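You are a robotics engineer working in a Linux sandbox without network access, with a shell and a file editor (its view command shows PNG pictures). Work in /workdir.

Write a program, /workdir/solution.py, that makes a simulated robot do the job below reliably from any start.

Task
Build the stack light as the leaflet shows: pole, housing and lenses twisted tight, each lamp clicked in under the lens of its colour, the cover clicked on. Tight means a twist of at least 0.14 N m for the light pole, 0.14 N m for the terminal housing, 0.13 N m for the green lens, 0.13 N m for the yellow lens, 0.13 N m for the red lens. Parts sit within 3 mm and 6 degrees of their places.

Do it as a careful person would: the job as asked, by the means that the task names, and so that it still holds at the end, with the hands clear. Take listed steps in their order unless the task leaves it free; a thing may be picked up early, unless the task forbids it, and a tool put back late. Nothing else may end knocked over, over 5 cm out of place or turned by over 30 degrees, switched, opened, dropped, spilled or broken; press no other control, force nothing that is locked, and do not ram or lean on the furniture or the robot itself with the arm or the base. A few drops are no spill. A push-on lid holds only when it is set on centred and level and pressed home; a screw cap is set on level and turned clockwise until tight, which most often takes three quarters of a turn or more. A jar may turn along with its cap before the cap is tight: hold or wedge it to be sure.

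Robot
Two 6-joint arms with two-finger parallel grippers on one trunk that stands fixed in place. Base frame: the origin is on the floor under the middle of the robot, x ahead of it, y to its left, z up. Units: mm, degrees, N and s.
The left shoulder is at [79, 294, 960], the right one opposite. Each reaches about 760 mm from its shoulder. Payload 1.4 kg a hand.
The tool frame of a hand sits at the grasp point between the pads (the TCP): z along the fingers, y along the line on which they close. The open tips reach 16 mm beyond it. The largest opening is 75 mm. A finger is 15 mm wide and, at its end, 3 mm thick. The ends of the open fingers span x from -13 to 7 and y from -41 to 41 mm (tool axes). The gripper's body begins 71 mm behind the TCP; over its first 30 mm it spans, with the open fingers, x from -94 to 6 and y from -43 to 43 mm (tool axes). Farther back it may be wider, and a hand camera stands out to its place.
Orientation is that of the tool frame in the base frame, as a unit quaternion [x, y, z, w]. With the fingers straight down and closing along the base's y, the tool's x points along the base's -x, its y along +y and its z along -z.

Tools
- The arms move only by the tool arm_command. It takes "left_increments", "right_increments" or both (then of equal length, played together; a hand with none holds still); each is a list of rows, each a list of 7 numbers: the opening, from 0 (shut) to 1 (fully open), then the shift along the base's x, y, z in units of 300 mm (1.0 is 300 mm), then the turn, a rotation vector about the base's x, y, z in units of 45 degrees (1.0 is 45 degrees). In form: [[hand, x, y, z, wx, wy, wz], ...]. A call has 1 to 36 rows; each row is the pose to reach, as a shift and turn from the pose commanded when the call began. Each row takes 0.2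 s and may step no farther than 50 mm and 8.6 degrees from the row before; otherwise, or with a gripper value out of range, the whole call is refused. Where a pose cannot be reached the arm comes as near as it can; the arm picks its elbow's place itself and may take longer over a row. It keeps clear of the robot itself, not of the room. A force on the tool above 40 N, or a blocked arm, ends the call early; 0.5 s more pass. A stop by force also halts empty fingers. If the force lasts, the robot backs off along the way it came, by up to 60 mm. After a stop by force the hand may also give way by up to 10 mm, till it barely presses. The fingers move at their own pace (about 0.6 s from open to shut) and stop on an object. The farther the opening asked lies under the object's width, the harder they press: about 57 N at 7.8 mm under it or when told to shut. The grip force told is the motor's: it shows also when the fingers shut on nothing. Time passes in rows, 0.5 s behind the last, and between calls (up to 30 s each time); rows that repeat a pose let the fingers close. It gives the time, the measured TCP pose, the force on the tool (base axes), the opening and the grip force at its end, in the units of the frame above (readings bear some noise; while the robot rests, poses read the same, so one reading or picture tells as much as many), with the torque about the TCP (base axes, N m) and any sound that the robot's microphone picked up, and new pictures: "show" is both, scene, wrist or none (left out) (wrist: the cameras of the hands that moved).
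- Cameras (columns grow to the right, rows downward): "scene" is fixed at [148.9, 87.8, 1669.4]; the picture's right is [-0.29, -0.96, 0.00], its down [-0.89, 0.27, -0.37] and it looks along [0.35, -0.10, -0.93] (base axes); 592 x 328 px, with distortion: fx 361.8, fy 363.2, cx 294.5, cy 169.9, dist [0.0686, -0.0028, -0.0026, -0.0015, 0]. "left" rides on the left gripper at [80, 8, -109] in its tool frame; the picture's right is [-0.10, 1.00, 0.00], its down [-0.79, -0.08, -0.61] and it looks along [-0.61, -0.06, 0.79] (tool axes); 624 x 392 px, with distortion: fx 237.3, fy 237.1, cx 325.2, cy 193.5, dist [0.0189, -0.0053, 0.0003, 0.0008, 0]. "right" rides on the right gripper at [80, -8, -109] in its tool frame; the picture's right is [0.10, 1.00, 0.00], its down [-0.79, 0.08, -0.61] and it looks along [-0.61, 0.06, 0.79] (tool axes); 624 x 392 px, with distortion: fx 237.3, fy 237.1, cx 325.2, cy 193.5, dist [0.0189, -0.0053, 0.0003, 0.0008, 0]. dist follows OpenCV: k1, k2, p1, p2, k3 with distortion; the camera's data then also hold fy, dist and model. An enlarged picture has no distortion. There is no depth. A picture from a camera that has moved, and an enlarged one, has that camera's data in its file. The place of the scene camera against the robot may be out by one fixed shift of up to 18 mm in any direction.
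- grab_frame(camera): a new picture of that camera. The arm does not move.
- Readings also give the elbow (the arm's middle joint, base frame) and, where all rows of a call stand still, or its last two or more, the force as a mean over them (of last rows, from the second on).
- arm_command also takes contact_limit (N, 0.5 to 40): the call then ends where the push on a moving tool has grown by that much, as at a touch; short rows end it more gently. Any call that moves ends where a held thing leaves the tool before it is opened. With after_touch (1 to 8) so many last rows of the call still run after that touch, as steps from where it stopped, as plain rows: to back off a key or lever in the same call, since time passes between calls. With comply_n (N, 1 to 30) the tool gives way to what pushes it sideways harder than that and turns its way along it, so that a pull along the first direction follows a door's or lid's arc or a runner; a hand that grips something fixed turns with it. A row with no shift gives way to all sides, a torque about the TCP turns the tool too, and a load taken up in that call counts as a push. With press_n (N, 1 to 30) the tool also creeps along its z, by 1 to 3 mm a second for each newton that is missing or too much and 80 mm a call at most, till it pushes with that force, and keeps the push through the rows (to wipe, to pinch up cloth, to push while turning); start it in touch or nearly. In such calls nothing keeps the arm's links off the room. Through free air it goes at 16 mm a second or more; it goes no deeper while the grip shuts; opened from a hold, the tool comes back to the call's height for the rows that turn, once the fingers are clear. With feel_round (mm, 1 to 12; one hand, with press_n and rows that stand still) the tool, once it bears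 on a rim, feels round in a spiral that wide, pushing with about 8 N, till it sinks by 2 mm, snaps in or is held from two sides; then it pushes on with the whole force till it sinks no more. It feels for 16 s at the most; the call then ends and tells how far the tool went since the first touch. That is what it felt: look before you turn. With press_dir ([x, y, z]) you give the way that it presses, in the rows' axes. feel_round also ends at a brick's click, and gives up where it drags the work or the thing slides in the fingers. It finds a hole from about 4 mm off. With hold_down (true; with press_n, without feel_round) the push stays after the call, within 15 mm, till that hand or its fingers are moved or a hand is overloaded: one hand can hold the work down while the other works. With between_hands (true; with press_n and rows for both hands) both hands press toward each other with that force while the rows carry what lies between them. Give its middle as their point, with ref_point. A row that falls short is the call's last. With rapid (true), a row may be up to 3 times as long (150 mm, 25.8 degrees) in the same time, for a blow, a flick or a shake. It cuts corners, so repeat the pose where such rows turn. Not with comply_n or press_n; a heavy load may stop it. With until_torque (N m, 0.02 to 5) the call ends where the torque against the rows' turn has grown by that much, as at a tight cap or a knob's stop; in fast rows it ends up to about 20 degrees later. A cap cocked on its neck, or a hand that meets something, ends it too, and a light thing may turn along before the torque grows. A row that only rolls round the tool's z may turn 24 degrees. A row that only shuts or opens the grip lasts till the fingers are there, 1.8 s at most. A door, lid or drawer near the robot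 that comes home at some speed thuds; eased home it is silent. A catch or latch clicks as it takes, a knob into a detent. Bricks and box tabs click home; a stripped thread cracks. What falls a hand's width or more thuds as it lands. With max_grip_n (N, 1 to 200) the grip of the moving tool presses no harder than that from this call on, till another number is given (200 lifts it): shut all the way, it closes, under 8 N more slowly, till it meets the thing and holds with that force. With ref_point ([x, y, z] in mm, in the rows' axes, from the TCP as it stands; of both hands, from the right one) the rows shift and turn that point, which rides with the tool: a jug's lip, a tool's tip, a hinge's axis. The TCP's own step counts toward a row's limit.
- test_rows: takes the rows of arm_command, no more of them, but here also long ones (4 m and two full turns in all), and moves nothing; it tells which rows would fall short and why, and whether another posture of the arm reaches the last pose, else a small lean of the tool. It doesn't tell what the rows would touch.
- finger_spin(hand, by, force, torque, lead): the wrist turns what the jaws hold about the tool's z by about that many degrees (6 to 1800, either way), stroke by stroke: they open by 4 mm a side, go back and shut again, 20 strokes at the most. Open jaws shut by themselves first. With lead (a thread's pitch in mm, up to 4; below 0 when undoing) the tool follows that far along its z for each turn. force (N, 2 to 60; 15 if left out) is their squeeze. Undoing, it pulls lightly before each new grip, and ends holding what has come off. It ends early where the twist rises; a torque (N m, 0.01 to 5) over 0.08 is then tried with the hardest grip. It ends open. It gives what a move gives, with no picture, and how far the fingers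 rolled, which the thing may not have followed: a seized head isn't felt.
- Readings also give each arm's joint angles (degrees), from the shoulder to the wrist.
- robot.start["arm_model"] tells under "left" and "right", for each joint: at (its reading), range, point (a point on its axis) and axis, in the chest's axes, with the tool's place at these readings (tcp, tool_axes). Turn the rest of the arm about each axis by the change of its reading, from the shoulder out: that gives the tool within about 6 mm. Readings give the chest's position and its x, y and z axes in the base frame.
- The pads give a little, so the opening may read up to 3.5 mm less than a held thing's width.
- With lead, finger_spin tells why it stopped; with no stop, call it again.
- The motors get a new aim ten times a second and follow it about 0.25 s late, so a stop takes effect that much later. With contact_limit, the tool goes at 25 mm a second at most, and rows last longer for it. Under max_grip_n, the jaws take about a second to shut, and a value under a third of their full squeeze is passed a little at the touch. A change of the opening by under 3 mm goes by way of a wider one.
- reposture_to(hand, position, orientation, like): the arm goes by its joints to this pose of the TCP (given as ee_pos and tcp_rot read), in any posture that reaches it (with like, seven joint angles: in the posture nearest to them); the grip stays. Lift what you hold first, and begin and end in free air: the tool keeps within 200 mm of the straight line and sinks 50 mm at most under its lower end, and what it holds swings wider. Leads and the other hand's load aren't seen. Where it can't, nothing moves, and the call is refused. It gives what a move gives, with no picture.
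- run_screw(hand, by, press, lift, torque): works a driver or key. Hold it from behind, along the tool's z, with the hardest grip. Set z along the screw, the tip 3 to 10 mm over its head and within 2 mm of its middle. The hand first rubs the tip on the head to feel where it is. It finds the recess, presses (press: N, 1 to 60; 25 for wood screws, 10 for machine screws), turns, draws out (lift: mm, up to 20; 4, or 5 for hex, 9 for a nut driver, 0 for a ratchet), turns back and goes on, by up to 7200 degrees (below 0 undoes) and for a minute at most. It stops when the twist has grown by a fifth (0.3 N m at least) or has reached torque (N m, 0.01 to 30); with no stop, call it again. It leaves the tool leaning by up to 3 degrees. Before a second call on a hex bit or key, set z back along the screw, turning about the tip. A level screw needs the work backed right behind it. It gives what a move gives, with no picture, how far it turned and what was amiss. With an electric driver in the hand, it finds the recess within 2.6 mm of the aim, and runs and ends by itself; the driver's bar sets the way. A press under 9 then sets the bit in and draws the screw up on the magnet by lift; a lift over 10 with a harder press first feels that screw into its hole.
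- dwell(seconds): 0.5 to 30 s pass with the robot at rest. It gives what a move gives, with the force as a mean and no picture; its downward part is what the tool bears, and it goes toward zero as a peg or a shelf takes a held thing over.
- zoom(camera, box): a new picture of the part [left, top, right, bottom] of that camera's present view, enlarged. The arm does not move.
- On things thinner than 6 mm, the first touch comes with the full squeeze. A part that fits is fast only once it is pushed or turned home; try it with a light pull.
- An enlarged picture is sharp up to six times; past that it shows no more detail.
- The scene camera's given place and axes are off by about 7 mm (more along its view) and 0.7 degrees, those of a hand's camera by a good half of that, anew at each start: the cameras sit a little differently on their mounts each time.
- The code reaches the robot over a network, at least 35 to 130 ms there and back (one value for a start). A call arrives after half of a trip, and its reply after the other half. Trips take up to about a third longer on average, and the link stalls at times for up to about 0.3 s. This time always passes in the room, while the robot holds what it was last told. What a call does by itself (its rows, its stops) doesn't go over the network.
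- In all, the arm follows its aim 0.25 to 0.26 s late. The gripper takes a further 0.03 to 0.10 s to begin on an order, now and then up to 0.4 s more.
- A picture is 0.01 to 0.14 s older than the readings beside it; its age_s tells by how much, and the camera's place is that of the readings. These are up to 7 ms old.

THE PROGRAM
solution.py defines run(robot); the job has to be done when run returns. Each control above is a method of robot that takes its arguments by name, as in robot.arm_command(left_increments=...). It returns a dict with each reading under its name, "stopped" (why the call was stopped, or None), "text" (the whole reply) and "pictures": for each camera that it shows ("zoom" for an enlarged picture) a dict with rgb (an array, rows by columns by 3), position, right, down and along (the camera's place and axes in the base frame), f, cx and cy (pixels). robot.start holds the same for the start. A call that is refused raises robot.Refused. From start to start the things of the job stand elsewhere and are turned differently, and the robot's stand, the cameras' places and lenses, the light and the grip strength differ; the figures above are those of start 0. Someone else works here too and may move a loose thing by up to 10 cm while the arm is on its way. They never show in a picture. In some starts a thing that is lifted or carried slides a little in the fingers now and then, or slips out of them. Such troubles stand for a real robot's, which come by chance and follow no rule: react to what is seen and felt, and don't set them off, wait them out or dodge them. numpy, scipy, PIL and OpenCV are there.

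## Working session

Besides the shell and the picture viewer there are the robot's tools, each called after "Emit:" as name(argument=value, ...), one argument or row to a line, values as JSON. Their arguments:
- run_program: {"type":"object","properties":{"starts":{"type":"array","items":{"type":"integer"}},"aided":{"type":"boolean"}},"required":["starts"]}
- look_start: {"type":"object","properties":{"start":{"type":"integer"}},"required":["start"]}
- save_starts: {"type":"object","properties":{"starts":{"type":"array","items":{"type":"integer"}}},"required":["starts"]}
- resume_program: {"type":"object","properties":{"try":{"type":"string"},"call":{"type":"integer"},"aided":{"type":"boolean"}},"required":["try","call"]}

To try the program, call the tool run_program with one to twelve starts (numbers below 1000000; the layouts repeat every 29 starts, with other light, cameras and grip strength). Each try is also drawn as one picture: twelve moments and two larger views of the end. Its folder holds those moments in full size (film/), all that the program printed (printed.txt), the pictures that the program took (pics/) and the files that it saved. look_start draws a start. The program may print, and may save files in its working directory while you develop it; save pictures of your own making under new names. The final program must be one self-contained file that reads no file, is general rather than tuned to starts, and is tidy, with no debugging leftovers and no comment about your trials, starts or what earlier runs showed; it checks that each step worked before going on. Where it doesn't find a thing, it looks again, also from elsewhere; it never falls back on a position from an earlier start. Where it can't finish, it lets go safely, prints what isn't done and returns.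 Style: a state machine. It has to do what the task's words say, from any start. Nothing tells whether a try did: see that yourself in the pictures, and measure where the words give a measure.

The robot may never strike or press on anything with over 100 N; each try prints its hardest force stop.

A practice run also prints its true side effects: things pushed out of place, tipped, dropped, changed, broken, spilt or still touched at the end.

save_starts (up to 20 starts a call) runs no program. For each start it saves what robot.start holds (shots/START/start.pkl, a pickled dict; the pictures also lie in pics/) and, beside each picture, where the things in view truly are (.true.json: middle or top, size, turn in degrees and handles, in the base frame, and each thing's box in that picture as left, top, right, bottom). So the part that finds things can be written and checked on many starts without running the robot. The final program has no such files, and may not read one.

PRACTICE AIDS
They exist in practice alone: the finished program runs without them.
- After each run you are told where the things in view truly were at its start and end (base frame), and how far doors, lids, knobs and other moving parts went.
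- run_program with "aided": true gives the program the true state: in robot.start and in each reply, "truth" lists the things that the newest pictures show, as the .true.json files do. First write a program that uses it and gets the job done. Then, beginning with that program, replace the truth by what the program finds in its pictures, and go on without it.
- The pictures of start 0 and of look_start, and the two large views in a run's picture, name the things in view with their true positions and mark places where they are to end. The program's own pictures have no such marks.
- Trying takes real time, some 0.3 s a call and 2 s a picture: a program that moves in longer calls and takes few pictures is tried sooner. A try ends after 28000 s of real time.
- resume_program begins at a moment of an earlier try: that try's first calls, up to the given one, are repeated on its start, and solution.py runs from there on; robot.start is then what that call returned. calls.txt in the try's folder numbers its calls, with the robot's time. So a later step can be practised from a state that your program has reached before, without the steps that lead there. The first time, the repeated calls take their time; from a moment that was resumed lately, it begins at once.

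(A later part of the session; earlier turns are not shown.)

```bash
cd /workdir; sed -n 890,1345p solution.py
```

```text
def best_claim(sightings, tolerance):
    """The strongest set of sightings of one part that agree within tolerance degrees, and its strength."""
    middles = np.array([each.middle for each in sightings])
    eyes = np.array([each.shot.arm.camera()[:3, 3] for each in sightings])
    best = [], 0
    for first in sightings:
        angles = np.degrees(np.linalg.norm(unit(first.middle - eyes) - unit(middles - eyes), axis=1)) / tolerance
        votes = sorted(((each.score * (1 - angle ** 2 / 2), each) for each, angle in zip(sightings, angles)
                        if each.part is first.part and each.axis is first.axis and angle < 1),
                       key=lambda vote: -vote[0])
        strength = sum(weight * 0.85 ** k for k, (weight, _) in enumerate(votes))
        if strength > best[1] and len({each.shot for _, each in votes}) > 1:
            best = [each for _, each in votes], strength
    return best


class Shot:
    """A picture from a hand's camera, with the arms as they stood when it was taken."""

    def __init__(self, arm, picture):
        self.arm, self.other = copy.copy(arm), copy.copy(arm.rig.other(arm))
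        self.view, self.sighted = View.of(picture, arm.gains), {}

    def scene(self, layout=None):
        """Both grippers and the parts of a layout, in the camera's frame."""
        back = inverse(self.arm.camera())
        return Scene([self.solid(part, *place) for part, place in (layout or {}).items()],
                     [apply(back @ arm.tool(), hull) for arm in (self.arm, self.other) for hull in hand_hulls(arm.opening)])

    def solid(self, part, base, axis):
        """A part at this place, in the camera's frame."""
        back = inverse(self.arm.camera())
        return part.profile, apply(back, base), back[:3, :3] @ axis

    def pixels(self, points):
        local = apply(inverse(self.arm.camera()), points)
        return self.view.pixels(np.maximum(local, [-np.inf, -np.inf, 1]))

    def ground(self, pixels, height):
        """Where the rays of pixels come down to a height over the table, and their depth there."""
        camera = self.arm.camera()
        rays = self.view.rays(pixels) @ camera[:3, :3].T
        depth = (TABLE_Z + height - camera[2, 3]) / np.minimum(rays[..., 2], -1e-3)
        return camera[:3, 3] + rays * depth[..., None], depth

    def materials(self):
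        materials = self.view.materials()
        materials[self.scene().mask(self.view) | ~self.view.contains(lattice((0, 0), self.view.size), 1)] = HIDDEN
        return materials

    def vacant(self, part, layout):
        """Whether the picture shows bare table where the part should be in sight."""
        pixels = np.argwhere(grown(Scene([self.solid(part, *layout[part])], []).mask(self.view), -3))[:, ::-1]
        rays = self.view.rays(pixels)
        if not self.view.contains(self.pixels(part.middle(*layout[part]))):
            return False
        clear = self.scene(layout).cast(rays)[0] >= hit_solid(*self.solid(part, *layout[part]), rays)[0]
        seen = self.materials[pixels[clear, 1], pixels[clear, 0]]
        return (seen == TABLE).sum() > 15 + 0.5 * (seen != HIDDEN).sum()

    def hollow(self, top, radius):
        """How many times darker a level face is just inside its far rim than on it, as the wall of a recess is."""
        away = heading(top - self.arm.camera()[:3, 3])
        spokes = np.array([level(away + angle) for angle in range(-45, 46, 3)])
        rings = top + spokes * np.reshape([radius - 2, radius - 6], (2, 1, 1))
        rim, wall = np.median(sample(self.view.rgb, self.pixels(rings)).sum(2), axis=1) + 3
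        return rim / wall

    def likeness(self, part, base, axis, reach):
        """How much the picture looks like the part standing free near this place, and the shift in pixels to there."""
        solid = self.solid(part, base, axis)
        rim = self.view.pixels(contours(*solid, 4)[0])
        if not self.view.contains(rim, -30).all():
            return 0, np.zeros(2)
        low, high = (rim.min(0) - 7).astype(int), (rim.max(0) + 8).astype(int)
        drawn = Scene([solid], []).cast(self.view.rays(lattice(low, high)))[1]
        seen = sample(self.materials, lattice(low - reach, high + reach), cv2.INTER_NEAREST)

        def share(zone, materials):
            hits = cv2.matchTemplate(np.float32(np.isin(seen, materials)), np.float32(zone), cv2.TM_CCORR)
            return np.clip(hits / max(zone.sum(), 1), 0, 1)

        inside = drawn != TABLE
        main = [material for material in (BLACK, STEEL, *TINTS.values()) if (drawn == material).sum() > 0.15 * inside.sum()]
        body = np.isin(drawn, main)
        score = (share(grown(inside, 6) & ~grown(inside, 2), [TABLE]) ** 0.7 * share(body & ~grown(body, -3), main)
                 * (1 - share(grown(inside, 3) & ~grown(inside, 1), main + list(TINTS.values()))) ** 2)
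        for material in main:
            score *= share(drawn == material, [material])
        return score.max(), np.array(np.unravel_index(score.argmax(), score.shape)[::-1]) - reach

    def blobs(self, part):
        """The pixels and radii of the patches that have about the part's colour and size."""
        shades = [part.profile[1, 2] if part.radius > 10 else part.profile[-1, 2]] + [BLACK] * int(part.radius > 20)
        thickness = inset(grown(grown(np.isin(self.materials, shades), 1), -1))
        rows, columns = np.nonzero((thickness > 1) & (thickness == cv2.dilate(thickness, np.ones((9, 9)))))
        peaks, thickness, found = np.c_[columns, rows], thickness[rows, columns], []
        radii = part.radius * self.view.focal / self.ground(peaks, part.height / 2)[1]
        for k in np.argsort(-thickness):
            if (0.3 < thickness[k] / radii[k] < 1.6 and radii[k] > part.radius * self.view.focal / 800
                    and all(apart(peaks[k], other) > 0.7 * radii[k] for other, _ in found)):
                found.append((peaks[k], radii[k]))
        return found

    def sightings(self, part, axes):
        """Where the picture seems to show the part resting on the table with one of these axes."""
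        found = []
        for (pixel, radius), axis in itertools.product(self.blobs(part), axes):
            for reach in (int(radius) + 4, 3):
                score, shift = self.likeness(part, *part.resting(self.ground(pixel, part.stature(axis))[0], axis), reach)
                pixel = pixel + shift
                if score < 0.12:
                    break
            else:
                found = [each for each in found if each.axis is not axis or apart(each.pixel, pixel) > radius / 2]
                found.append(Sighting(score, self, part, pixel, radius, self.ground(pixel, part.stature(axis))[0], axis))
        return found


class Rig:
    """The robot together with all that is known of it and of the parts."""

    def __init__(self, robot):
        self.robot, self.belief, self.parts = robot, Belief(), kit()
        self.arms = [Arm(self, hand) for hand in SIDE]
        self.clicked = False

    def call(self, control, **arguments):
        try:
            reply = getattr(self.robot, control)(**arguments)
        except self.robot.Refused as refusal:
            raise Setback(str(refusal)) from refusal
        self.clicked |= "snap" in (reply.get("heard") or "")
        if "left_ee_pos" in reply:
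            for arm in self.arms:
                arm.read(reply)
        return reply

    def regain(self, stopped):
        """Make the motors of both arms aim at where they stand, after a stop of one has left their aims unknown."""
        for arm in self.arms:
            arm.aim, arm.press = arm.q.copy(), min(arm.press, 0.0)
        for arm in (self.other(stopped), stopped):
            tool = arm.chain.forward(arm.aim)
            with contextlib.suppress(Setback):
                self.call("reposture_to", hand=arm.hand, position=tool[:3, 3].tolist(),
                          orientation=Rotation.from_matrix(tool[:3, :3]).as_quat().tolist())

    def other(self, arm):
        return self.arms[arm is self.arms[0]]

    def nearest(self, point):
        """Both arms, first the one nearer to a point."""
        return sorted(self.arms, key=lambda arm: apart(arm.chain.base, point))

    def held(self, arm):
        return next((part for part in self.parts if part.found and part.holder is arm), None)

    def frame(self, holder):
        """The frame in which a holder keeps its part."""
        if holder is None:
            return np.eye(4)
        if isinstance(holder, Arm):
            return holder.tool()
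        base, axis = self.place(holder)
        return pose(rot(np.degrees([-axis[1], axis[0], 0])), base)

    def place(self, part):
        """The middle of a part's underside, and its axis."""
        frame, state = self.frame(part.holder), self.belief[part]
        return apply(frame, state[:3]), frame[:3, :3] @ unit(state[3:])

    def middle(self, part):
        return part.middle(*self.place(part))

    def seat(self, part):
        """The place that a part has when it is home on the light."""
        base, axis = self.place(part.under)
        return base + axis * (part.under.height - part.overlap), axis

    def gap(self, part):
        """How far a part is above its seat, and how far beside it."""
        seat, axis = self.seat(part)
        offset = self.place(part)[0] - seat
        return offset @ axis, np.linalg.norm(np.cross(offset, axis))

    def purchase(self, part):
        """How far the fingertips reach down past the top of a held part."""
        return (self.middle(part) - apply(part.holder.tool(), TIP))[2] + part.stature(self.place(part)[1])

    def layout(self):
        """The places of the parts that are neither missing nor in a hand."""
        return {part: self.place(part) for part in self.parts if part.found and not isinstance(part.holder, Arm)}

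    def put(self, part, holder, base, axis, spread, lean):
        """Believe the part to be here, within spread mm along the holder's axes and lean degrees."""
        back = inverse(self.frame(holder))
        part.found, part.holder = True, holder
        self.belief.reset(part, np.r_[apply(back, base), back[:3, :3] @ axis], np.zeros(6))
        self.doubt(part, spread, lean)

    def doubt(self, part, spread, lean=0.0, slide=0.0):
        """Allow that the part has shifted, leant, or slid along its own axis."""
        self.belief.loosen(part, np.r_[spread, np.radians([lean] * 3)])
        self.belief.loosen(part, np.r_[self.belief[part][3:] * slide, 0, 0, 0][None])

    def drag(self, part, shift):
        """Believe a part on the table to have been dragged by about this shift."""
        self.belief[part][:2] += shift[:2]
        self.doubt(part, (1 - UP) * (3 + np.linalg.norm(shift) / 2))

    def rest(self, part, spot, axis, spread):
        """Believe the part to rest on the table within spread mm of a spot; if it lies, it may be turned a little."""
        self.put(part, None, *part.resting(spot, axis), [spread, spread, 0.05], 0.05)
        swivel = 0.2 * np.cross(UP, axis)
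        self.belief.loosen(part, np.r_[-swivel * part.height / 2, swivel][None])

    def take(self, part, arm):
        """Believe the part to be in a hand, whose jaws have centred and squared it."""
        tool = arm.tool()
        jaws, middle, axis = tool[:3, 1], self.middle(part), self.place(part)[1]
        axis = np.sign(axis @ jaws) * jaws if abs(axis @ jaws) > 0.5 else unit(axis - jaws * (axis @ jaws))
        middle -= jaws * (jaws @ (middle - tool[:3, 3]))
        self.put(part, arm, middle - axis * part.height / 2, axis, [0.4, 0.25, 0.4], 0.5)

    def lose(self, part):
        """Note that the part is gone from where it last was."""
        self.rest(part, self.middle(part), UP, 0)
        part.found = part.fast = part.sought = False

    def shoot(self, arm, points=None):
        """A new picture from a hand's camera, enlarged around some points if they are given."""
        if points is not None:
            whole = self.robot.start["pictures"][arm.hand]
            size = np.array(whole["rgb"].shape[1::-1])
            local = apply(inverse(arm.camera()), points)
            pixels = local[:, :2] / np.maximum(local[:, 2:], 1) * whole["f"] + [whole["cx"], whole["cy"]]
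            half = size * max(((np.ptp(pixels, axis=0) + 16) / size).max(), 1 / 6) / 2
            if half[0] < 0.4 * size[0]:
                middle = np.clip((pixels.min(0) + pixels.max(0)) / 2, half, size - half)
                corners = [int(round(v)) for v in np.r_[middle - half, middle + half]]
                return Shot(arm, self.call("zoom", camera=arm.hand, box=corners)["pictures"]["zoom"])
        return Shot(arm, self.call("grab_frame", camera=arm.hand)["pictures"][arm.hand])

    def balance(self, shots):
        """Find the gains that give the table one colour in both cameras, and apply them to these shots."""
        spots = box(range(350, 651, 20), range(-200, 201, 20), [TABLE_Z])
        for arm in self.arms:
            own, colours = [shot for shot in shots if shot.arm.hand == arm.hand], []
            for shot in own:
                pixels = shot.pixels(spots)
                free = shot.view.contains(pixels) & (shot.scene().cast(shot.view.rays(pixels))[1] == TABLE)
                colours += list(sample(shot.view.rgb, pixels[None])[0][free])
            colour = np.median(colours, axis=0)
            for _ in range(3):
                off = np.linalg.norm((tones(colours) - tones(colour)) * [0.3, 1, 1], axis=1)
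                colour = np.mean(np.array(colours)[off <= np.median(off)], axis=0)
            arm.gains = COLOURS[TABLE] / colour
            for shot in own:
                shot.view = View(shot.view.rgb * arm.gains, shot.view.focal, shot.view.centre)

    def locate(self, shots, axes, tolerance):
        """Find missing parts where several shots agree within tolerance degrees, learn from that and return them."""
        missing, accepted = [part for part in self.parts if not part.found], []
        for part, shot in itertools.product(missing, shots):
            if part not in shot.sighted:
                scene = shot.scene(self.layout())
                shot.sighted[part] = [each for each in shot.sightings(part, axes)
                                      if scene.cast(shot.view.rays(each.pixel))[1] == TABLE]
        while sightings := [each for part in missing if not part.found for shot in shots for each in shot.sighted[part]]:
            claim, strength = best_claim(sightings, tolerance)
            if strength < 0.6:
                break
            self.rest(claim[0].part, claim[0].middle, claim[0].axis, 40)
            accepted += claim
            for used, part in itertools.product(claim, missing):
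                used.shot.sighted[part] = [each for each in used.shot.sighted[part]
                                           if apart(each.pixel, used.pixel) > 1.2 * used.radius]
        if accepted:
            self.belief.learn(lambda: np.ravel([each.shot.pixels(self.middle(each.part)) - each.pixel
                                                for each in accepted]) / 2)
            self.confirm(shots, {each.part for each in accepted})
        return [part for part in missing if part.found]

    def confirm(self, shots, parts):
        """Observe some shots, and drop those of some newly found parts whose outlines don't match."""
        matches = []
        for shot in shots:
            shot.arm.unsettle(0.0)
            matches.append(self.observe(shot))
            shot.arm.unsettle(0.0)
        for part in parts:
            if np.median([scores[part] for scores in matches if part in scores] or 0) < Fit.MATCH:
                self.lose(part)

    def refit(self, shot, part, guesses, spread):
        """Take the guess at a part's spot and axis that suits a picture best; the part is missing if none does."""
        before, fits = self.belief.saved(), []
        for spot, axis in guesses:
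            self.rest(part, spot, axis, spread)
            fits.append((self.observe(shot).get(part, 0), self.belief.saved()))
            self.belief.restore(before)
        score, best = max(fits, key=lambda fit: fit[0])
        if score > Fit.MATCH:
            self.belief.restore(best)
        else:
            self.lose(part)

    def identify(self, shot, part):
        """Tell from an enlarged picture how a part rests. The cover's outline is alike either way up."""
        self.refit(shot, part, [(self.middle(part), axis) for axis in RESTS], 6)
        if part.found and part is self.parts[-1] and not lies(self.place(part)[1]):
            flipped = shot.hollow(self.middle(part) + UP * part.height / 2, part.radius) > 1.5
            self.rest(part, self.middle(part), -UP if flipped else UP, 2)

    def observe(self, shot):
        """Fit the known parts to a picture and learn from it; returns how well each part in sight matched (0 to 1)."""
        parts, scene = [part for part in self.parts if part.found], shot.scene()
        for arm in self.arms:
            arm.unsettle(0.99)

        def state():
            back = inverse(shot.arm.camera())
            return np.ravel([(apply(back, base), back[:3, :3] @ axis) for base, axis in map(self.place, parts)])

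        def outline(view):
            scene.solids = [(part.profile, *at) for part, at in zip(parts, state().reshape(-1, 2, 3))]
            found = {}
            for k, solid in enumerate(scene.solids):
                edges = scene.edges(view, solid)
                if len(edges) >= 10:
                    slopes, lever, axis = edges.slopes(), edges.points - solid[1], solid[2]
                    found[k] = edges, np.c_[slopes, np.cross(np.cross(lever, slopes), axis)]
            return found

        scores = Fit(self.belief, state, outline).run(shot.view)
        return {parts[k]: score for k, score in scores.items()}

    def track(self, shot, part):
        """Observe a picture, and take the part to have slid or been pushed if it then matches clearly better."""
        before = self.belief.saved()
        scores = self.observe(shot)
        if scores.get(part, 1) > 0.8:
            return scores
        held, best, bar = isinstance(part.holder, Arm), self.belief.saved(), max(scores[part] + 0.12, 0.65)
        slides = range(9, int(self.purchase(part)) + 5, 9) if held and scores[part] < 0.65 else []
        for slide in (0, *slides):
            self.belief.restore(before)
            if part.holder is None:
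                self.doubt(part, [12, 12, 0])
            else:
                self.belief[part][:3] -= slide * self.frame(part.holder)[2, :3]
                self.doubt(part, [2, 0.3, 2], 3, 4)
            others = self.observe(shot)
            if others.get(part, 0) > (max(bar, 0.72) if slide else bar) and not (held and self.purchase(part) < -3):
                scores, best, bar = others, self.belief.saved(), others[part] + 0.03
        self.belief.restore(best)
        return scores

    def calibrate(self, arm, shots):
        """Learn where an arm's camera sits on the hand, from whichever first guess at its distance fits best."""
        before, fits = self.belief.saved(), []
        for guess in (0, -7, 7, -14, 14):
            self.belief[arm.hand, "mount"][2] = guess
            scores = [self.observe_fingers(shot) for shot in reversed(shots) if shot.arm.hand == arm.hand]
            fits.append((np.mean(scores), self.belief.saved()))
            self.belief.restore(before)
        self.belief.restore(max(fits, key=lambda fit: fit[0])[1])

    def observe_fingers(self, shot):
        """Fit the outline of the open fingers to a picture; returns how well it matched (0 to 1)."""
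        arm = shot.arm

        def outline(view):
            points, tangents = [], []
            for side in (-1, 1):
                corners = apply(inverse(arm.mount()), (FINGER_OUTLINE + [0, arm.opening / 2, 0]) * [1, side, 1])
                for a, b in zip(corners, corners[1:]):
                    count = 2 + int(np.linalg.norm(view.pixels(b) - view.pixels(a)) / 2.5)
                    points += list(np.linspace(a, b, 2 * count + 1)[1::2])
                    tangents += [side * (b - a)] * count
            edges = Edges(view, np.array(points), np.array(tangents))
            return {0: (edges, -np.c_[edges.slopes(), np.radians(np.cross(edges.points, edges.slopes()))])}

        return Fit(self.belief, lambda: self.belief[arm.hand, "mount"].copy(), outline).run(shot.view).get(0, 0)


# ---------------------------------------------------------------- planning


class Space:
    """Where the table is bare, and how high the things stand that are no part of the kit."""
    CELL, LOW, HIGH = 5, np.array([-300, -900]), np.array([1000, 900])
    LEVELS = (0, 20, 40, 70, 110, 160, 220, 280)
    BOARD_SLOPE = 1.3  # how steeply a leaflet rises from its lower edge

    def __init__(self, rig, shots):
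        self.cells = lattice(self.LOW, self.HIGH, self.CELL)
        heights = self.carve(shots, rig.layout())
        self.margins = inset(heights == 0) * self.CELL
        table = self.hull(self.margins > 10)
        reach = np.min([apart(self.cells, arm.chain.base) for arm in rig.arms], axis=0)
        before_table = self.hull(table | (reach < 420)) & ~table
        sheer = np.minimum(heights, np.where(before_table, 40, np.maximum(40, 1.5 * (reach - 270))))
        sloping = np.minimum(sheer, 15 + self.BOARD_SLOPE * inset(sheer > 0) * self.CELL)
        self.distances = [[np.maximum(inset(relief <= height) - 0.5, 0) * self.CELL for height in self.LEVELS[:-1]]
                          for relief in (sheer, sloping)]

    def carve(self, shots, layout):
        """For each cell, the lowest level through which the table was seen."""
        pictures = []
        for shot in shots:
            picture = np.where(shot.materials == HIDDEN, HIDDEN, OTHER).astype(np.uint8)
            picture[grown(shot.scene(layout).mask(shot.view), 2) & ~grown(picture == HIDDEN, 3)] = BLACK
            picture[grown(grown(shot.materials == TABLE, -2), 2)] = TABLE
            pictures.append(picture)
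        heights = np.full(self.cells.shape[:2], self.LEVELS[-1])
        for height in self.LEVELS[-2::-1]:
            points = np.insert(self.cells, 2, TABLE_Z + height, axis=2)
            seen = np.array([sample(picture, shot.pixels(points), cv2.INTER_NEAREST)
                             for shot, picture in zip(shots, pictures)])
            free = (seen == TABLE).sum(0) + 0.5 * (seen == BLACK).sum(0) > (seen == OTHER).sum(0)
            free |= (seen == TABLE).any(0) & (height > 0)
            for part, (base, _) in layout.items():
                free |= apart(self.cells, base) < part.radius + 8
            heights[grown(grown(grown(free, -2), 3), -1)] = height
        return heights

    @staticmethod
    def hull(mask):
        mask = mask.astype(np.uint8)
        return cv2.fillConvexPoly(mask, cv2.convexHull(cv2.findNonZero(mask)), 1) > 0

    def read(self, grid, points):
        index = np.clip(np.round((points[..., :2] - self.LOW) / self.CELL).astype(int), 0, np.array(grid.shape[::-1]) - 1)
        return grid[index[..., 1], index[..., 0]]

    def distance(self, points, sloping):
        """How far points are from the nearest foreign thing; tall ones count as sheer, or as sloping like a leaflet."""
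        return np.min([np.hypot(self.read(grid, points), np.maximum(points[..., 2] - TABLE_Z - top, 0))
                       for grid, top in zip(self.distances[sloping], self.LEVELS[1:])], axis=0)

    def spots(self, radius):
        """Places with this much bare table around them."""
        return np.insert(self.cells[::3, ::3][self.margins[::3, ::3] > radius], 2, TABLE_Z, axis=1).astype(float)


# Balls (x, y, z, radius) that fill a finger and the rest of a hand in tool axes, and the links at the rest angles.
FINGER_BALLS = np.array([(4, 1, 13, 3), (-5, 1, 13, 3)] + [(x, 2, 2, 3.5) for x in (5, -5, -15)]
                        + [(x, 3, -12, 4) for x in (5, -10, -26)] + [(x, 6, -28, 7) for x in (2, -18, -38)]
                        + [(x, 11, -50, 12) for x in (-2, -22, -42, -62)])
HAND_BALLS = np.array([(x, y, -76, 17) for x in (-84, -58, -32, -5) for y in (-46, -16, 16, 46)]
                      + [(-47, 0, z, 33) for z in (-110, -140)]
```

```bash
cd /workdir; sed -n 1345,1672p solution.py
```

```text
                      + [(-47, 0, z, 33) for z in (-110, -140)]
                      + [(-90, 0, -100, 16), (81, 0, -120, 21), (50, 0, -123, 10), (20, 0, -123, 10)])
LINK_BALLS = {2: [(80, 0, 1224, 55)] + [(x, 0, 1284, 42) for x in (130, 180, 230, 280)],
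              3: [(325, 0, 1284, 48), (399, 0, 1345, 45)], 4: [(399, 0, 1284, 38)]}
SHELF_EDGE, SHELF_TOP = 180, 865
MAST, MAST_RADIUS = (-45, 0), 55
CRUISE_Z = 1060  # clears all that stands on the table, the finished light included
STEEP = (48, 54, 59, -31, -36, -42)  # tilts of the tool that lie a quarter turn from one another
TILTS = (25, 33, 16, 41, 8, 0, -8, -16, 64) + STEEP
ENDWISE = ("top to the right", "top to the left")

Grasp = namedtuple("Grasp", "arm yaw tilt slant width place postures")
Transfer = namedtuple("Transfer", "part pick drop place")
Stroke = namedtuple("Stroke", "arm tilt first last postures")


def grip_pose(part, place, yaw, tilt):
    """The tool pose that holds a part: an upright one at its grip height, a fallen one just beyond its middle."""
    (base, axis), sine = place, np.sin(np.radians(tilt))
    axes = attitude(yaw + lies(axis) * wrap(4 * (heading(axis) - yaw)) / 4, tilt)
    if axis[2] > 0.5:
        height = part.grip_height + max(tilt - 52, 0) * np.clip((part.height - 25) / 18, 0, 1.5)
        tip = base + UP * height + level(yaw) * min(part.height / 14, 3.5) * sine - axes[:, 0] * min(tilt / 8, 4)
    else:
        tip = np.maximum(part.middle(base, axis) + 5 * axes[:, 2], [-np.inf, -np.inf, TABLE_Z + 2.5 + 7 * abs(sine)])
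    return pose(axes, tip - axes @ TIP)


def slant(axis, yaw, tilt):
    """How a grasp holds a part: by its ends, or so that the part is upright when the tool has the tilt returned."""
    if abs(axis @ level(yaw + 90)) > 0.5:
        return ENDWISE[int(axis @ level(yaw + 90) > 0)]
    return wrap(tilt + 90 * round(heading([axis[2], axis @ level(yaw)]) / 90))


def rests(grasp):
    """The axes, as near upright as may be, with which a part can be set down from a grasp."""
    if grasp.slant in TILTS:
        return [UP]
    if grasp.slant in ENDWISE or wrap(grasp.slant + 90) in TILTS or wrap(grasp.slant - 90) in TILTS:
        return LYING
    return [-UP]


def polar_pose(arm, bearing, reach, z, yaw, tilt):
    """A tool pose relative to an arm's base; the yaw counts from the bearing."""
    return pose(attitude(bearing + yaw, tilt), arm.chain.base + level(bearing) * reach + UP * z)


def without(layout, *parts):
    return {part: place for part, place in layout.items() if part not in parts}


def cylinder_distance(points, base, axis, radius, height):
    along = (points - base) @ axis
    across = np.sqrt(np.maximum(np.square(points - base).sum(-1) - along ** 2, 0))
    return np.hypot(np.maximum(across - radius, 0), np.maximum(abs(along - height / 2) - height / 2, 0))


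class Planner:
    """Chooses the building site, grasps, places to set things down, lookouts and the ways between them.

    The more attempts a part takes, the more it leaves to chance, so as not to make a failed choice over and over.
    While it is cramped, for want of any roomy grasp, it opens the fingers less and lets the hand reach over a leaflet.
    """

    def __init__(self, rig, space):
        self.rig, self.space, self.site = rig, space, None
        self.attempts, self.cramped, self.dice = 0, False, np.random.default_rng(0)

    def daring(self):
        return min(max(self.attempts - 2, 0), 6) / 2

    def chance(self, size=None):
        return self.daring() * self.dice.random(size)

    def opening(self, width):
        return min(width + 8, FULL_OPENING) if self.cramped else opening_for(width)

    def balls(self, arm, postures, opening, load=None):
        """The centres of the balls that fill an arm and its load in each of some postures, and their radii."""
        frames, fingers = arm.stand() @ arm.chain.frames(np.array(postures)), FINGER_BALLS + [0, opening / 2, 0, 0]
        hand = [HAND_BALLS, fingers, fingers * [1, -1, 1, 1]]
        if load:
            base, axis = self.rig.belief[load].reshape(2, 3)
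            hand.append(np.r_[base + axis * load.height / 2, np.hypot(load.radius, load.height / 2)])
        groups = [(frames[5] @ arm.chain.tool, np.vstack(hand))]
        groups += [(frames[link], np.add(balls, [0, arm.chain.base[1], 0, 0])) for link, balls in LINK_BALLS.items()]
        centres = [balls[:, :3] @ frame[:, :3, :3].swapaxes(1, 2) + frame[:, None, :3, 3] for frame, balls in groups]
        return np.concatenate(centres, axis=1), np.concatenate([balls[:, 3] for _, balls in groups])

    def distance(self, points, layout, tips=False):
        """How far points are from the table, the robot's trunk and all things; fingertips may come closer."""
        gaps = [points[..., 2] - TABLE_Z + 10 * tips, apart(points, MAST) - MAST_RADIUS,
                self.space.distance(points, self.cramped) + 4 * self.daring() * tips,
                np.hypot(np.maximum(points[..., 0] - SHELF_EDGE, 0), np.maximum(points[..., 2] - SHELF_TOP, 0))]
        gaps += [cylinder_distance(points, arm.chain.base + UP * SHELF_TOP, UP, 75, 145) for arm in self.rig.arms]
        gaps += [cylinder_distance(points, *place, *drum) for part, place in layout.items() for drum in part.drums]
        return np.min(gaps, axis=0)

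    def clearance(self, arm, postures, layout, opening=FULL_OPENING, load=None, partner=None):
        """The free room around an arm in each of some postures; partner gives postures of the other arm."""
        centres, radii = self.balls(arm, postures, opening, load)
        gaps = self.distance(centres, layout, radii < 5)
        if partner is not None:
            others, sizes = self.balls(self.rig.other(arm), partner, FULL_OPENING)
            for each in others:
                gaps = np.minimum(gaps, (np.linalg.norm(centres[:, :, None] - each, axis=3) - sizes).min(2) - 32)
        return (gaps - radii).min(1)

    def route(self, arm, goal):
        """The postures through which an arm gets safely to a goal posture; None if there is no way."""
        start, layout, partner = arm.posture(), self.rig.layout(), [self.rig.other(arm).posture()]
        ends = np.array([arm.tool(posture)[:3, 3] for posture in (start, goal)])
        bearings, reaches = [arm.bearing(end) for end in ends], np.clip(apart(ends, arm.chain.base), 300, 460)
        up, over, down = (arm.solve(polar_pose(arm, np.dot(bearings, mix), reaches @ mix, CRUISE_Z, 0, 38))
                          for mix in ([1, 0], [0.5, 0.5], [0, 1]))
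        rise, sink = (arm.solve(shifted(arm.tool(posture), UP * 110)) for posture in (start, goal))
        best, best_slack = None, -np.inf
        for vias in ([], [sink], [rise], [rise, sink], [over], [up], [down], [up, sink], [rise, down], [up, down],
                     [rise, up, down], [up, down, sink], [rise, up, down, sink]):
            way = [start] + [via for via in vias if via is not None] + [goal]
            postures = np.vstack([np.linspace(a, b, 2 + int(abs(a - b).max() / 2.5)) for a, b in zip(way, way[1:])])
            room = self.clearance(arm, postures, layout, max(arm.opening, arm.grip), self.rig.held(arm), partner)
            track = arm.chain.forward(postures)[:, :3, 3]
            wanted = np.min([room[k] - 3 + 0.2 * np.linalg.norm(track - track[k], axis=1) for k in (0, -1)], axis=0)
            slack = (room - np.clip(wanted, min(room[0], 3) - 3, 25)).min()
            if slack >= 0:
                return way[1:]
            if slack > best_slack and room.min() > min(room[0] - 3, 2):
                best, best_slack = way[1:], slack
        return best

    def grasp(self, arm, part, place, layout, wanted=None):
        """How an arm can come down on the part at a place, or set it there with a wanted slant; None if it cannot."""
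        bearing, axis = arm.bearing(place[0]), place[1]
        turns = wrap(heading(axis) - bearing + np.arange(0, 360, 90)) if lies(axis) else range(-96, 97, 12)
        options = sorted((abs(tilt - 26) / 8 + abs(turn) / 25 + self.chance(), tilt, bearing + turn)
                         for tilt in TILTS for turn in turns if wanted in (None, slant(axis, bearing + turn, tilt)))
        best, best_merit = None, -np.inf
        for cost, tilt, yaw in options:
            if 11 - cost <= best_merit:
                break
            tool, postures = grip_pose(part, place, yaw, tilt), []
            for lift in (0, HOVER / 2, HOVER):
                postures.append(arm.solve(shifted(tool, UP * lift), 2))
                if postures[-1] is None:
                    break
            else:
                endwise = slant(axis, yaw, tilt) in ENDWISE
                width = part.height if endwise else part.width
                room = self.clearance(arm, postures, without(layout, part), self.opening(width)).min()
                sight = np.linspace((tool @ arm.mount())[:3, 3], part.middle(*place), 20)
                hidden = any(cylinder_distance(sight, *at, other.radius, other.height).min() < 1
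                             for other, at in without(layout, part).items())
                stretch = max(0.8 * STRETCHED - min(posture[2] for posture in postures), 0)
                merit = min(room, 11) - cost - stretch / 5 - 6 * endwise - 2.5 * (hidden and wanted is None)
                if room > 3 and merit > best_merit:
                    best, best_merit = Grasp(arm, yaw, tilt, slant(axis, yaw, tilt), width, place, postures), merit
        return best

    def grasps(self, part, layout, wanted=None):
        found = [self.grasp(arm, part, layout[part], layout, wanted) for arm in self.rig.arms]
        return sorted(filter(None, found), key=lambda grasp: (grasp.slant in ENDWISE, abs(grasp.tilt - 26)))

    def righting(self, part, layout):
        """The grasps in which a fallen part can be turned a quarter turn toward upright."""
        slants = STEEP if lies(layout[part][1]) else [wrap(tilt + 180) for tilt in STEEP]
        return [grasp for wanted in slants for grasp in self.grasps(part, layout, wanted)]

    def stroke(self, part, base, layout):
        """The widest clockwise turn that a hand can give a part of the light in one grip."""
        opening = opening_for(part.width)
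        for tilt, arm in itertools.product((0, 8, 16, 24), self.rig.nearest(base)):
            bearing, postures = arm.bearing(base), {}
            for way in (1, -1):
                for turn in range(0, 106 * way, 15 * way):
                    posture = arm.solve(grip_pose(part, (base, UP), bearing + turn, tilt), 2.5)
                    if posture is None or self.clearance(arm, [posture], without(layout, part), opening)[0] < 6:
                        break
                    postures[bearing + turn] = posture
            if len(postures) > 6:
                return Stroke(arm, tilt, max(postures), min(postures), list(postures.values()))
        return None

    def lookouts(self, arm, target, layout, partner, rises, across=None):
        """Postures from which an arm's camera sees a point, first those at right angles to a heading."""
        bearing = arm.bearing(target)
        options = sorted((distance / 100 + abs(rise - rises[0]) / 25 + abs(turn) / 60 + self.chance()
                          + (0 if across is None else 4 * (level(bearing + turn) @ level(across)) ** 2),
                          distance, rise, bearing + turn)
                         for distance in (250, 300, 360, 440, 540) for rise in rises for turn in range(-75, 76, 15))
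        for _, distance, rise, yaw in options:
            eye = target + distance * (np.sin(np.radians(rise)) * UP - np.cos(np.radians(rise)) * level(yaw))
            axes = attitude(yaw, 56 - rise)
            tool = pose(axes, eye - axes @ arm.mount()[:3, 3])
            posture = arm.solve(tool, 3)
            if (posture is not None and apart(tool[:3, 3], arm.chain.base) > 225
                    and self.distance(np.linspace(eye, target, 30)[:-3], {}).min() > 10
                    and self.clearance(arm, [posture], layout, FULL_OPENING, self.rig.held(arm), partner)[0] > 22):
                yield posture

    def posts(self, worker, seat, layout, postures, across):
        """Lookouts from which the other arm sees a seat from the side while the worker is in any of some postures."""
        return self.lookouts(self.rig.other(worker), seat + 10 * UP, layout, postures, (16, 26, 36, 6), across)

    def first_in_reach(self, arm, postures):
        return next((posture for posture in postures if self.route(arm, posture)), None)

    def seat(self, part):
        return self.site + UP * part.storey

    def future(self, part, layout):
        """The layout as it will be when the part's turn comes."""
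        earlier = self.rig.parts[:self.rig.parts.index(part)]
        return {**layout, **{each: (self.seat(each), UP) for each in earlier}}

    def loose(self):
        return [part for part in self.rig.parts if part.found and part.holder is None and not part.fast]

    def direct(self, part, layout):
        """A transfer that takes the part to its seat in one grip, in sight of the other hand; None if there is none."""
        place = self.seat(part), UP
        for arm in self.rig.nearest(self.site):
            pick = self.grasp(arm, part, layout[part], layout)
            drop = pick and self.grasp(arm, part, place, layout, pick.slant)
            if drop and not part.under:
                return Transfer(part, pick, drop, place)
            if drop and 0 <= drop.tilt < STEEP[0]:
                posts = self.posts(arm, place[0], without(layout, part), drop.postures, drop.yaw)
                if len(list(itertools.islice(posts, 3))) == 3:
                    return Transfer(part, pick, drop, None)
        return None

    def cut_off(self, part, layout):
        """Whether the light, grown to this part's turn, would itself bar the way to it."""
        return not self.grasps(part, self.future(part, {part: layout[part]}))

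    def in_the_way(self, layout):
        foot = self.rig.parts[0]
        return [part for part in self.loose() if part is not foot
                and apart(layout[part][0], self.site) < foot.radius + part.radius + (54 if self.daring() > 2 else 18)]

    def workable(self):
        """What it costs to twist the lowest and the highest thread at the site; infinite if it can't be done."""
        threaded = [part for part in self.rig.parts if part.torque]
        strokes = [self.stroke(part, self.seat(part), {}) for part in (threaded[0], threaded[1], threaded[-1])]
        return sum(stroke.tilt / 5 + (210 + stroke.last - stroke.first) / 60 if stroke else np.inf for stroke in strokes)

    def choose_site(self):
        """Pick the place for the foot: near one arm, in sight of the other, with little to clear away."""
        foot, layout = self.rig.parts[0], self.rig.layout()
        spots = np.vstack([layout[foot][0], self.space.spots(foot.radius + 12)])
        near, far = np.sort([apart(spots, arm.chain.base) for arm in self.rig.arms], axis=0)
        costs = (np.maximum(abs(near - 315) - 20, 0) / 25 + np.maximum(abs(far - 560) - 80, 0) / 60
                 + np.maximum(80 - self.space.read(self.space.margins, spots), 0) / 15)
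        for part, (base, _) in without(layout, foot).items():
            costs += np.clip((110 + part.radius - apart(spots, base)) / 40, 0, 1.2)
        costs += self.chance(len(spots))
        costs[0] -= 1
        best, best_cost, tried = spots[0], np.inf, []
        for k in np.argsort(costs):
            if len(tried) < 30 and costs[k] < best_cost and all(apart(spots[k], other) > 25 for other in tried):
                self.site = spots[k]
                tried.append(self.site)
                cost = costs[k] + self.workable() + len(self.in_the_way(layout))
                if cost < best_cost:
                    cost += sum(self.cut_off(part, layout) for part in without(layout, foot))
                if cost < best_cost:
                    best, best_cost = self.site, cost
        self.site = best

    def set_aside(self, part, layout, lanes=()):
        """A transfer of the part to a handier spot out of some grasps' lanes, or first of a part that hems it in."""
        picks = self.grasps(part, layout)
        if not picks:
            others = [each for each in self.loose() if each is not part]
            for lane in self.grasps(part, without(layout, *others)) if len(lanes) < 3 else []:
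                for other in others:
                    if self.clearance(lane.arm, lane.postures, {other: layout[other]}, self.opening(lane.width)).min() <= 3:
                        transfer = self.set_aside(other, layout, lanes + (lane,))
                        if transfer:
                            return transfer
            return None
        return self.rehome(part, self.righting(part, layout), layout, lanes) or self.rehome(part, picks, layout, lanes)

    def free_spots(self, part, layout, lanes):
        """Spots for the part that are out of some grasps' lanes, the handiest first."""
        spots = self.space.spots(part.radius + 18)
        crowd = {**self.future(self.rig.parts[1], {}), **without(layout, part)}
        gaps = np.min([cylinder_distance(spots + 10 * UP, *at, other.radius, other.height) for other, at in crowd.items()]
                      + [apart(spots, self.site) - (80 if part.under else 0)], axis=0) - part.radius
        reaches = np.array([apart(spots, arm.chain.base) for arm in self.rig.arms])
        costs = np.maximum(abs(reaches - 440) - 70, 0).sum(0) / 4 - np.minimum(gaps, 70) + 15 * self.chance(len(spots))
        tried = [layout[part][0]]
        for spot in spots[gaps > 20][np.argsort(costs[gaps > 20])]:
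            if apart(spot, tried).min() > 28 and all(
                    self.clearance(lane.arm, lane.postures, {part: (spot, UP)}).min()
                    >= min(self.clearance(lane.arm, lane.postures, {}).min(), 15) for lane in lanes):
                tried.append(spot)
                yield spot

    def rehome(self, part, picks, layout, lanes=()):
        """A transfer of the part, in one of some grasps, to a place on the table from which it can best go on."""
        fallback = None
        for spot in self.free_spots(part, layout, lanes) if picks else []:
            for pick, place in ((pick, part.resting(spot, axis)) for pick in picks for axis in rests(pick)):
                drop = self.grasp(pick.arm, part, place, layout, pick.slant)
                then = self.future(part, {**layout, part: place})
                if drop and (self.righting(part, then) or self.direct(part, then)):
                    return Transfer(part, pick, drop, place)
                if drop and not fallback and self.grasps(part, then):
                    fallback = Transfer(part, pick, drop, place)
        return fallback

    def next_transfer(self, part):
        """The next thing to carry so that the part gets to its seat; None if no way is found."""
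        layout = self.rig.layout()
        first = self.in_the_way(layout) if not part.under or self.daring() > 2 else []
        for other in first + [each for each in self.loose() if each is not part and self.cut_off(each, layout)]:
            transfer = self.set_aside(other, layout)
            if transfer:
                return transfer
        return None if part.holder else self.direct(part, layout) or self.set_aside(part, layout)


# ----------------------------------------------------------------- the job
```

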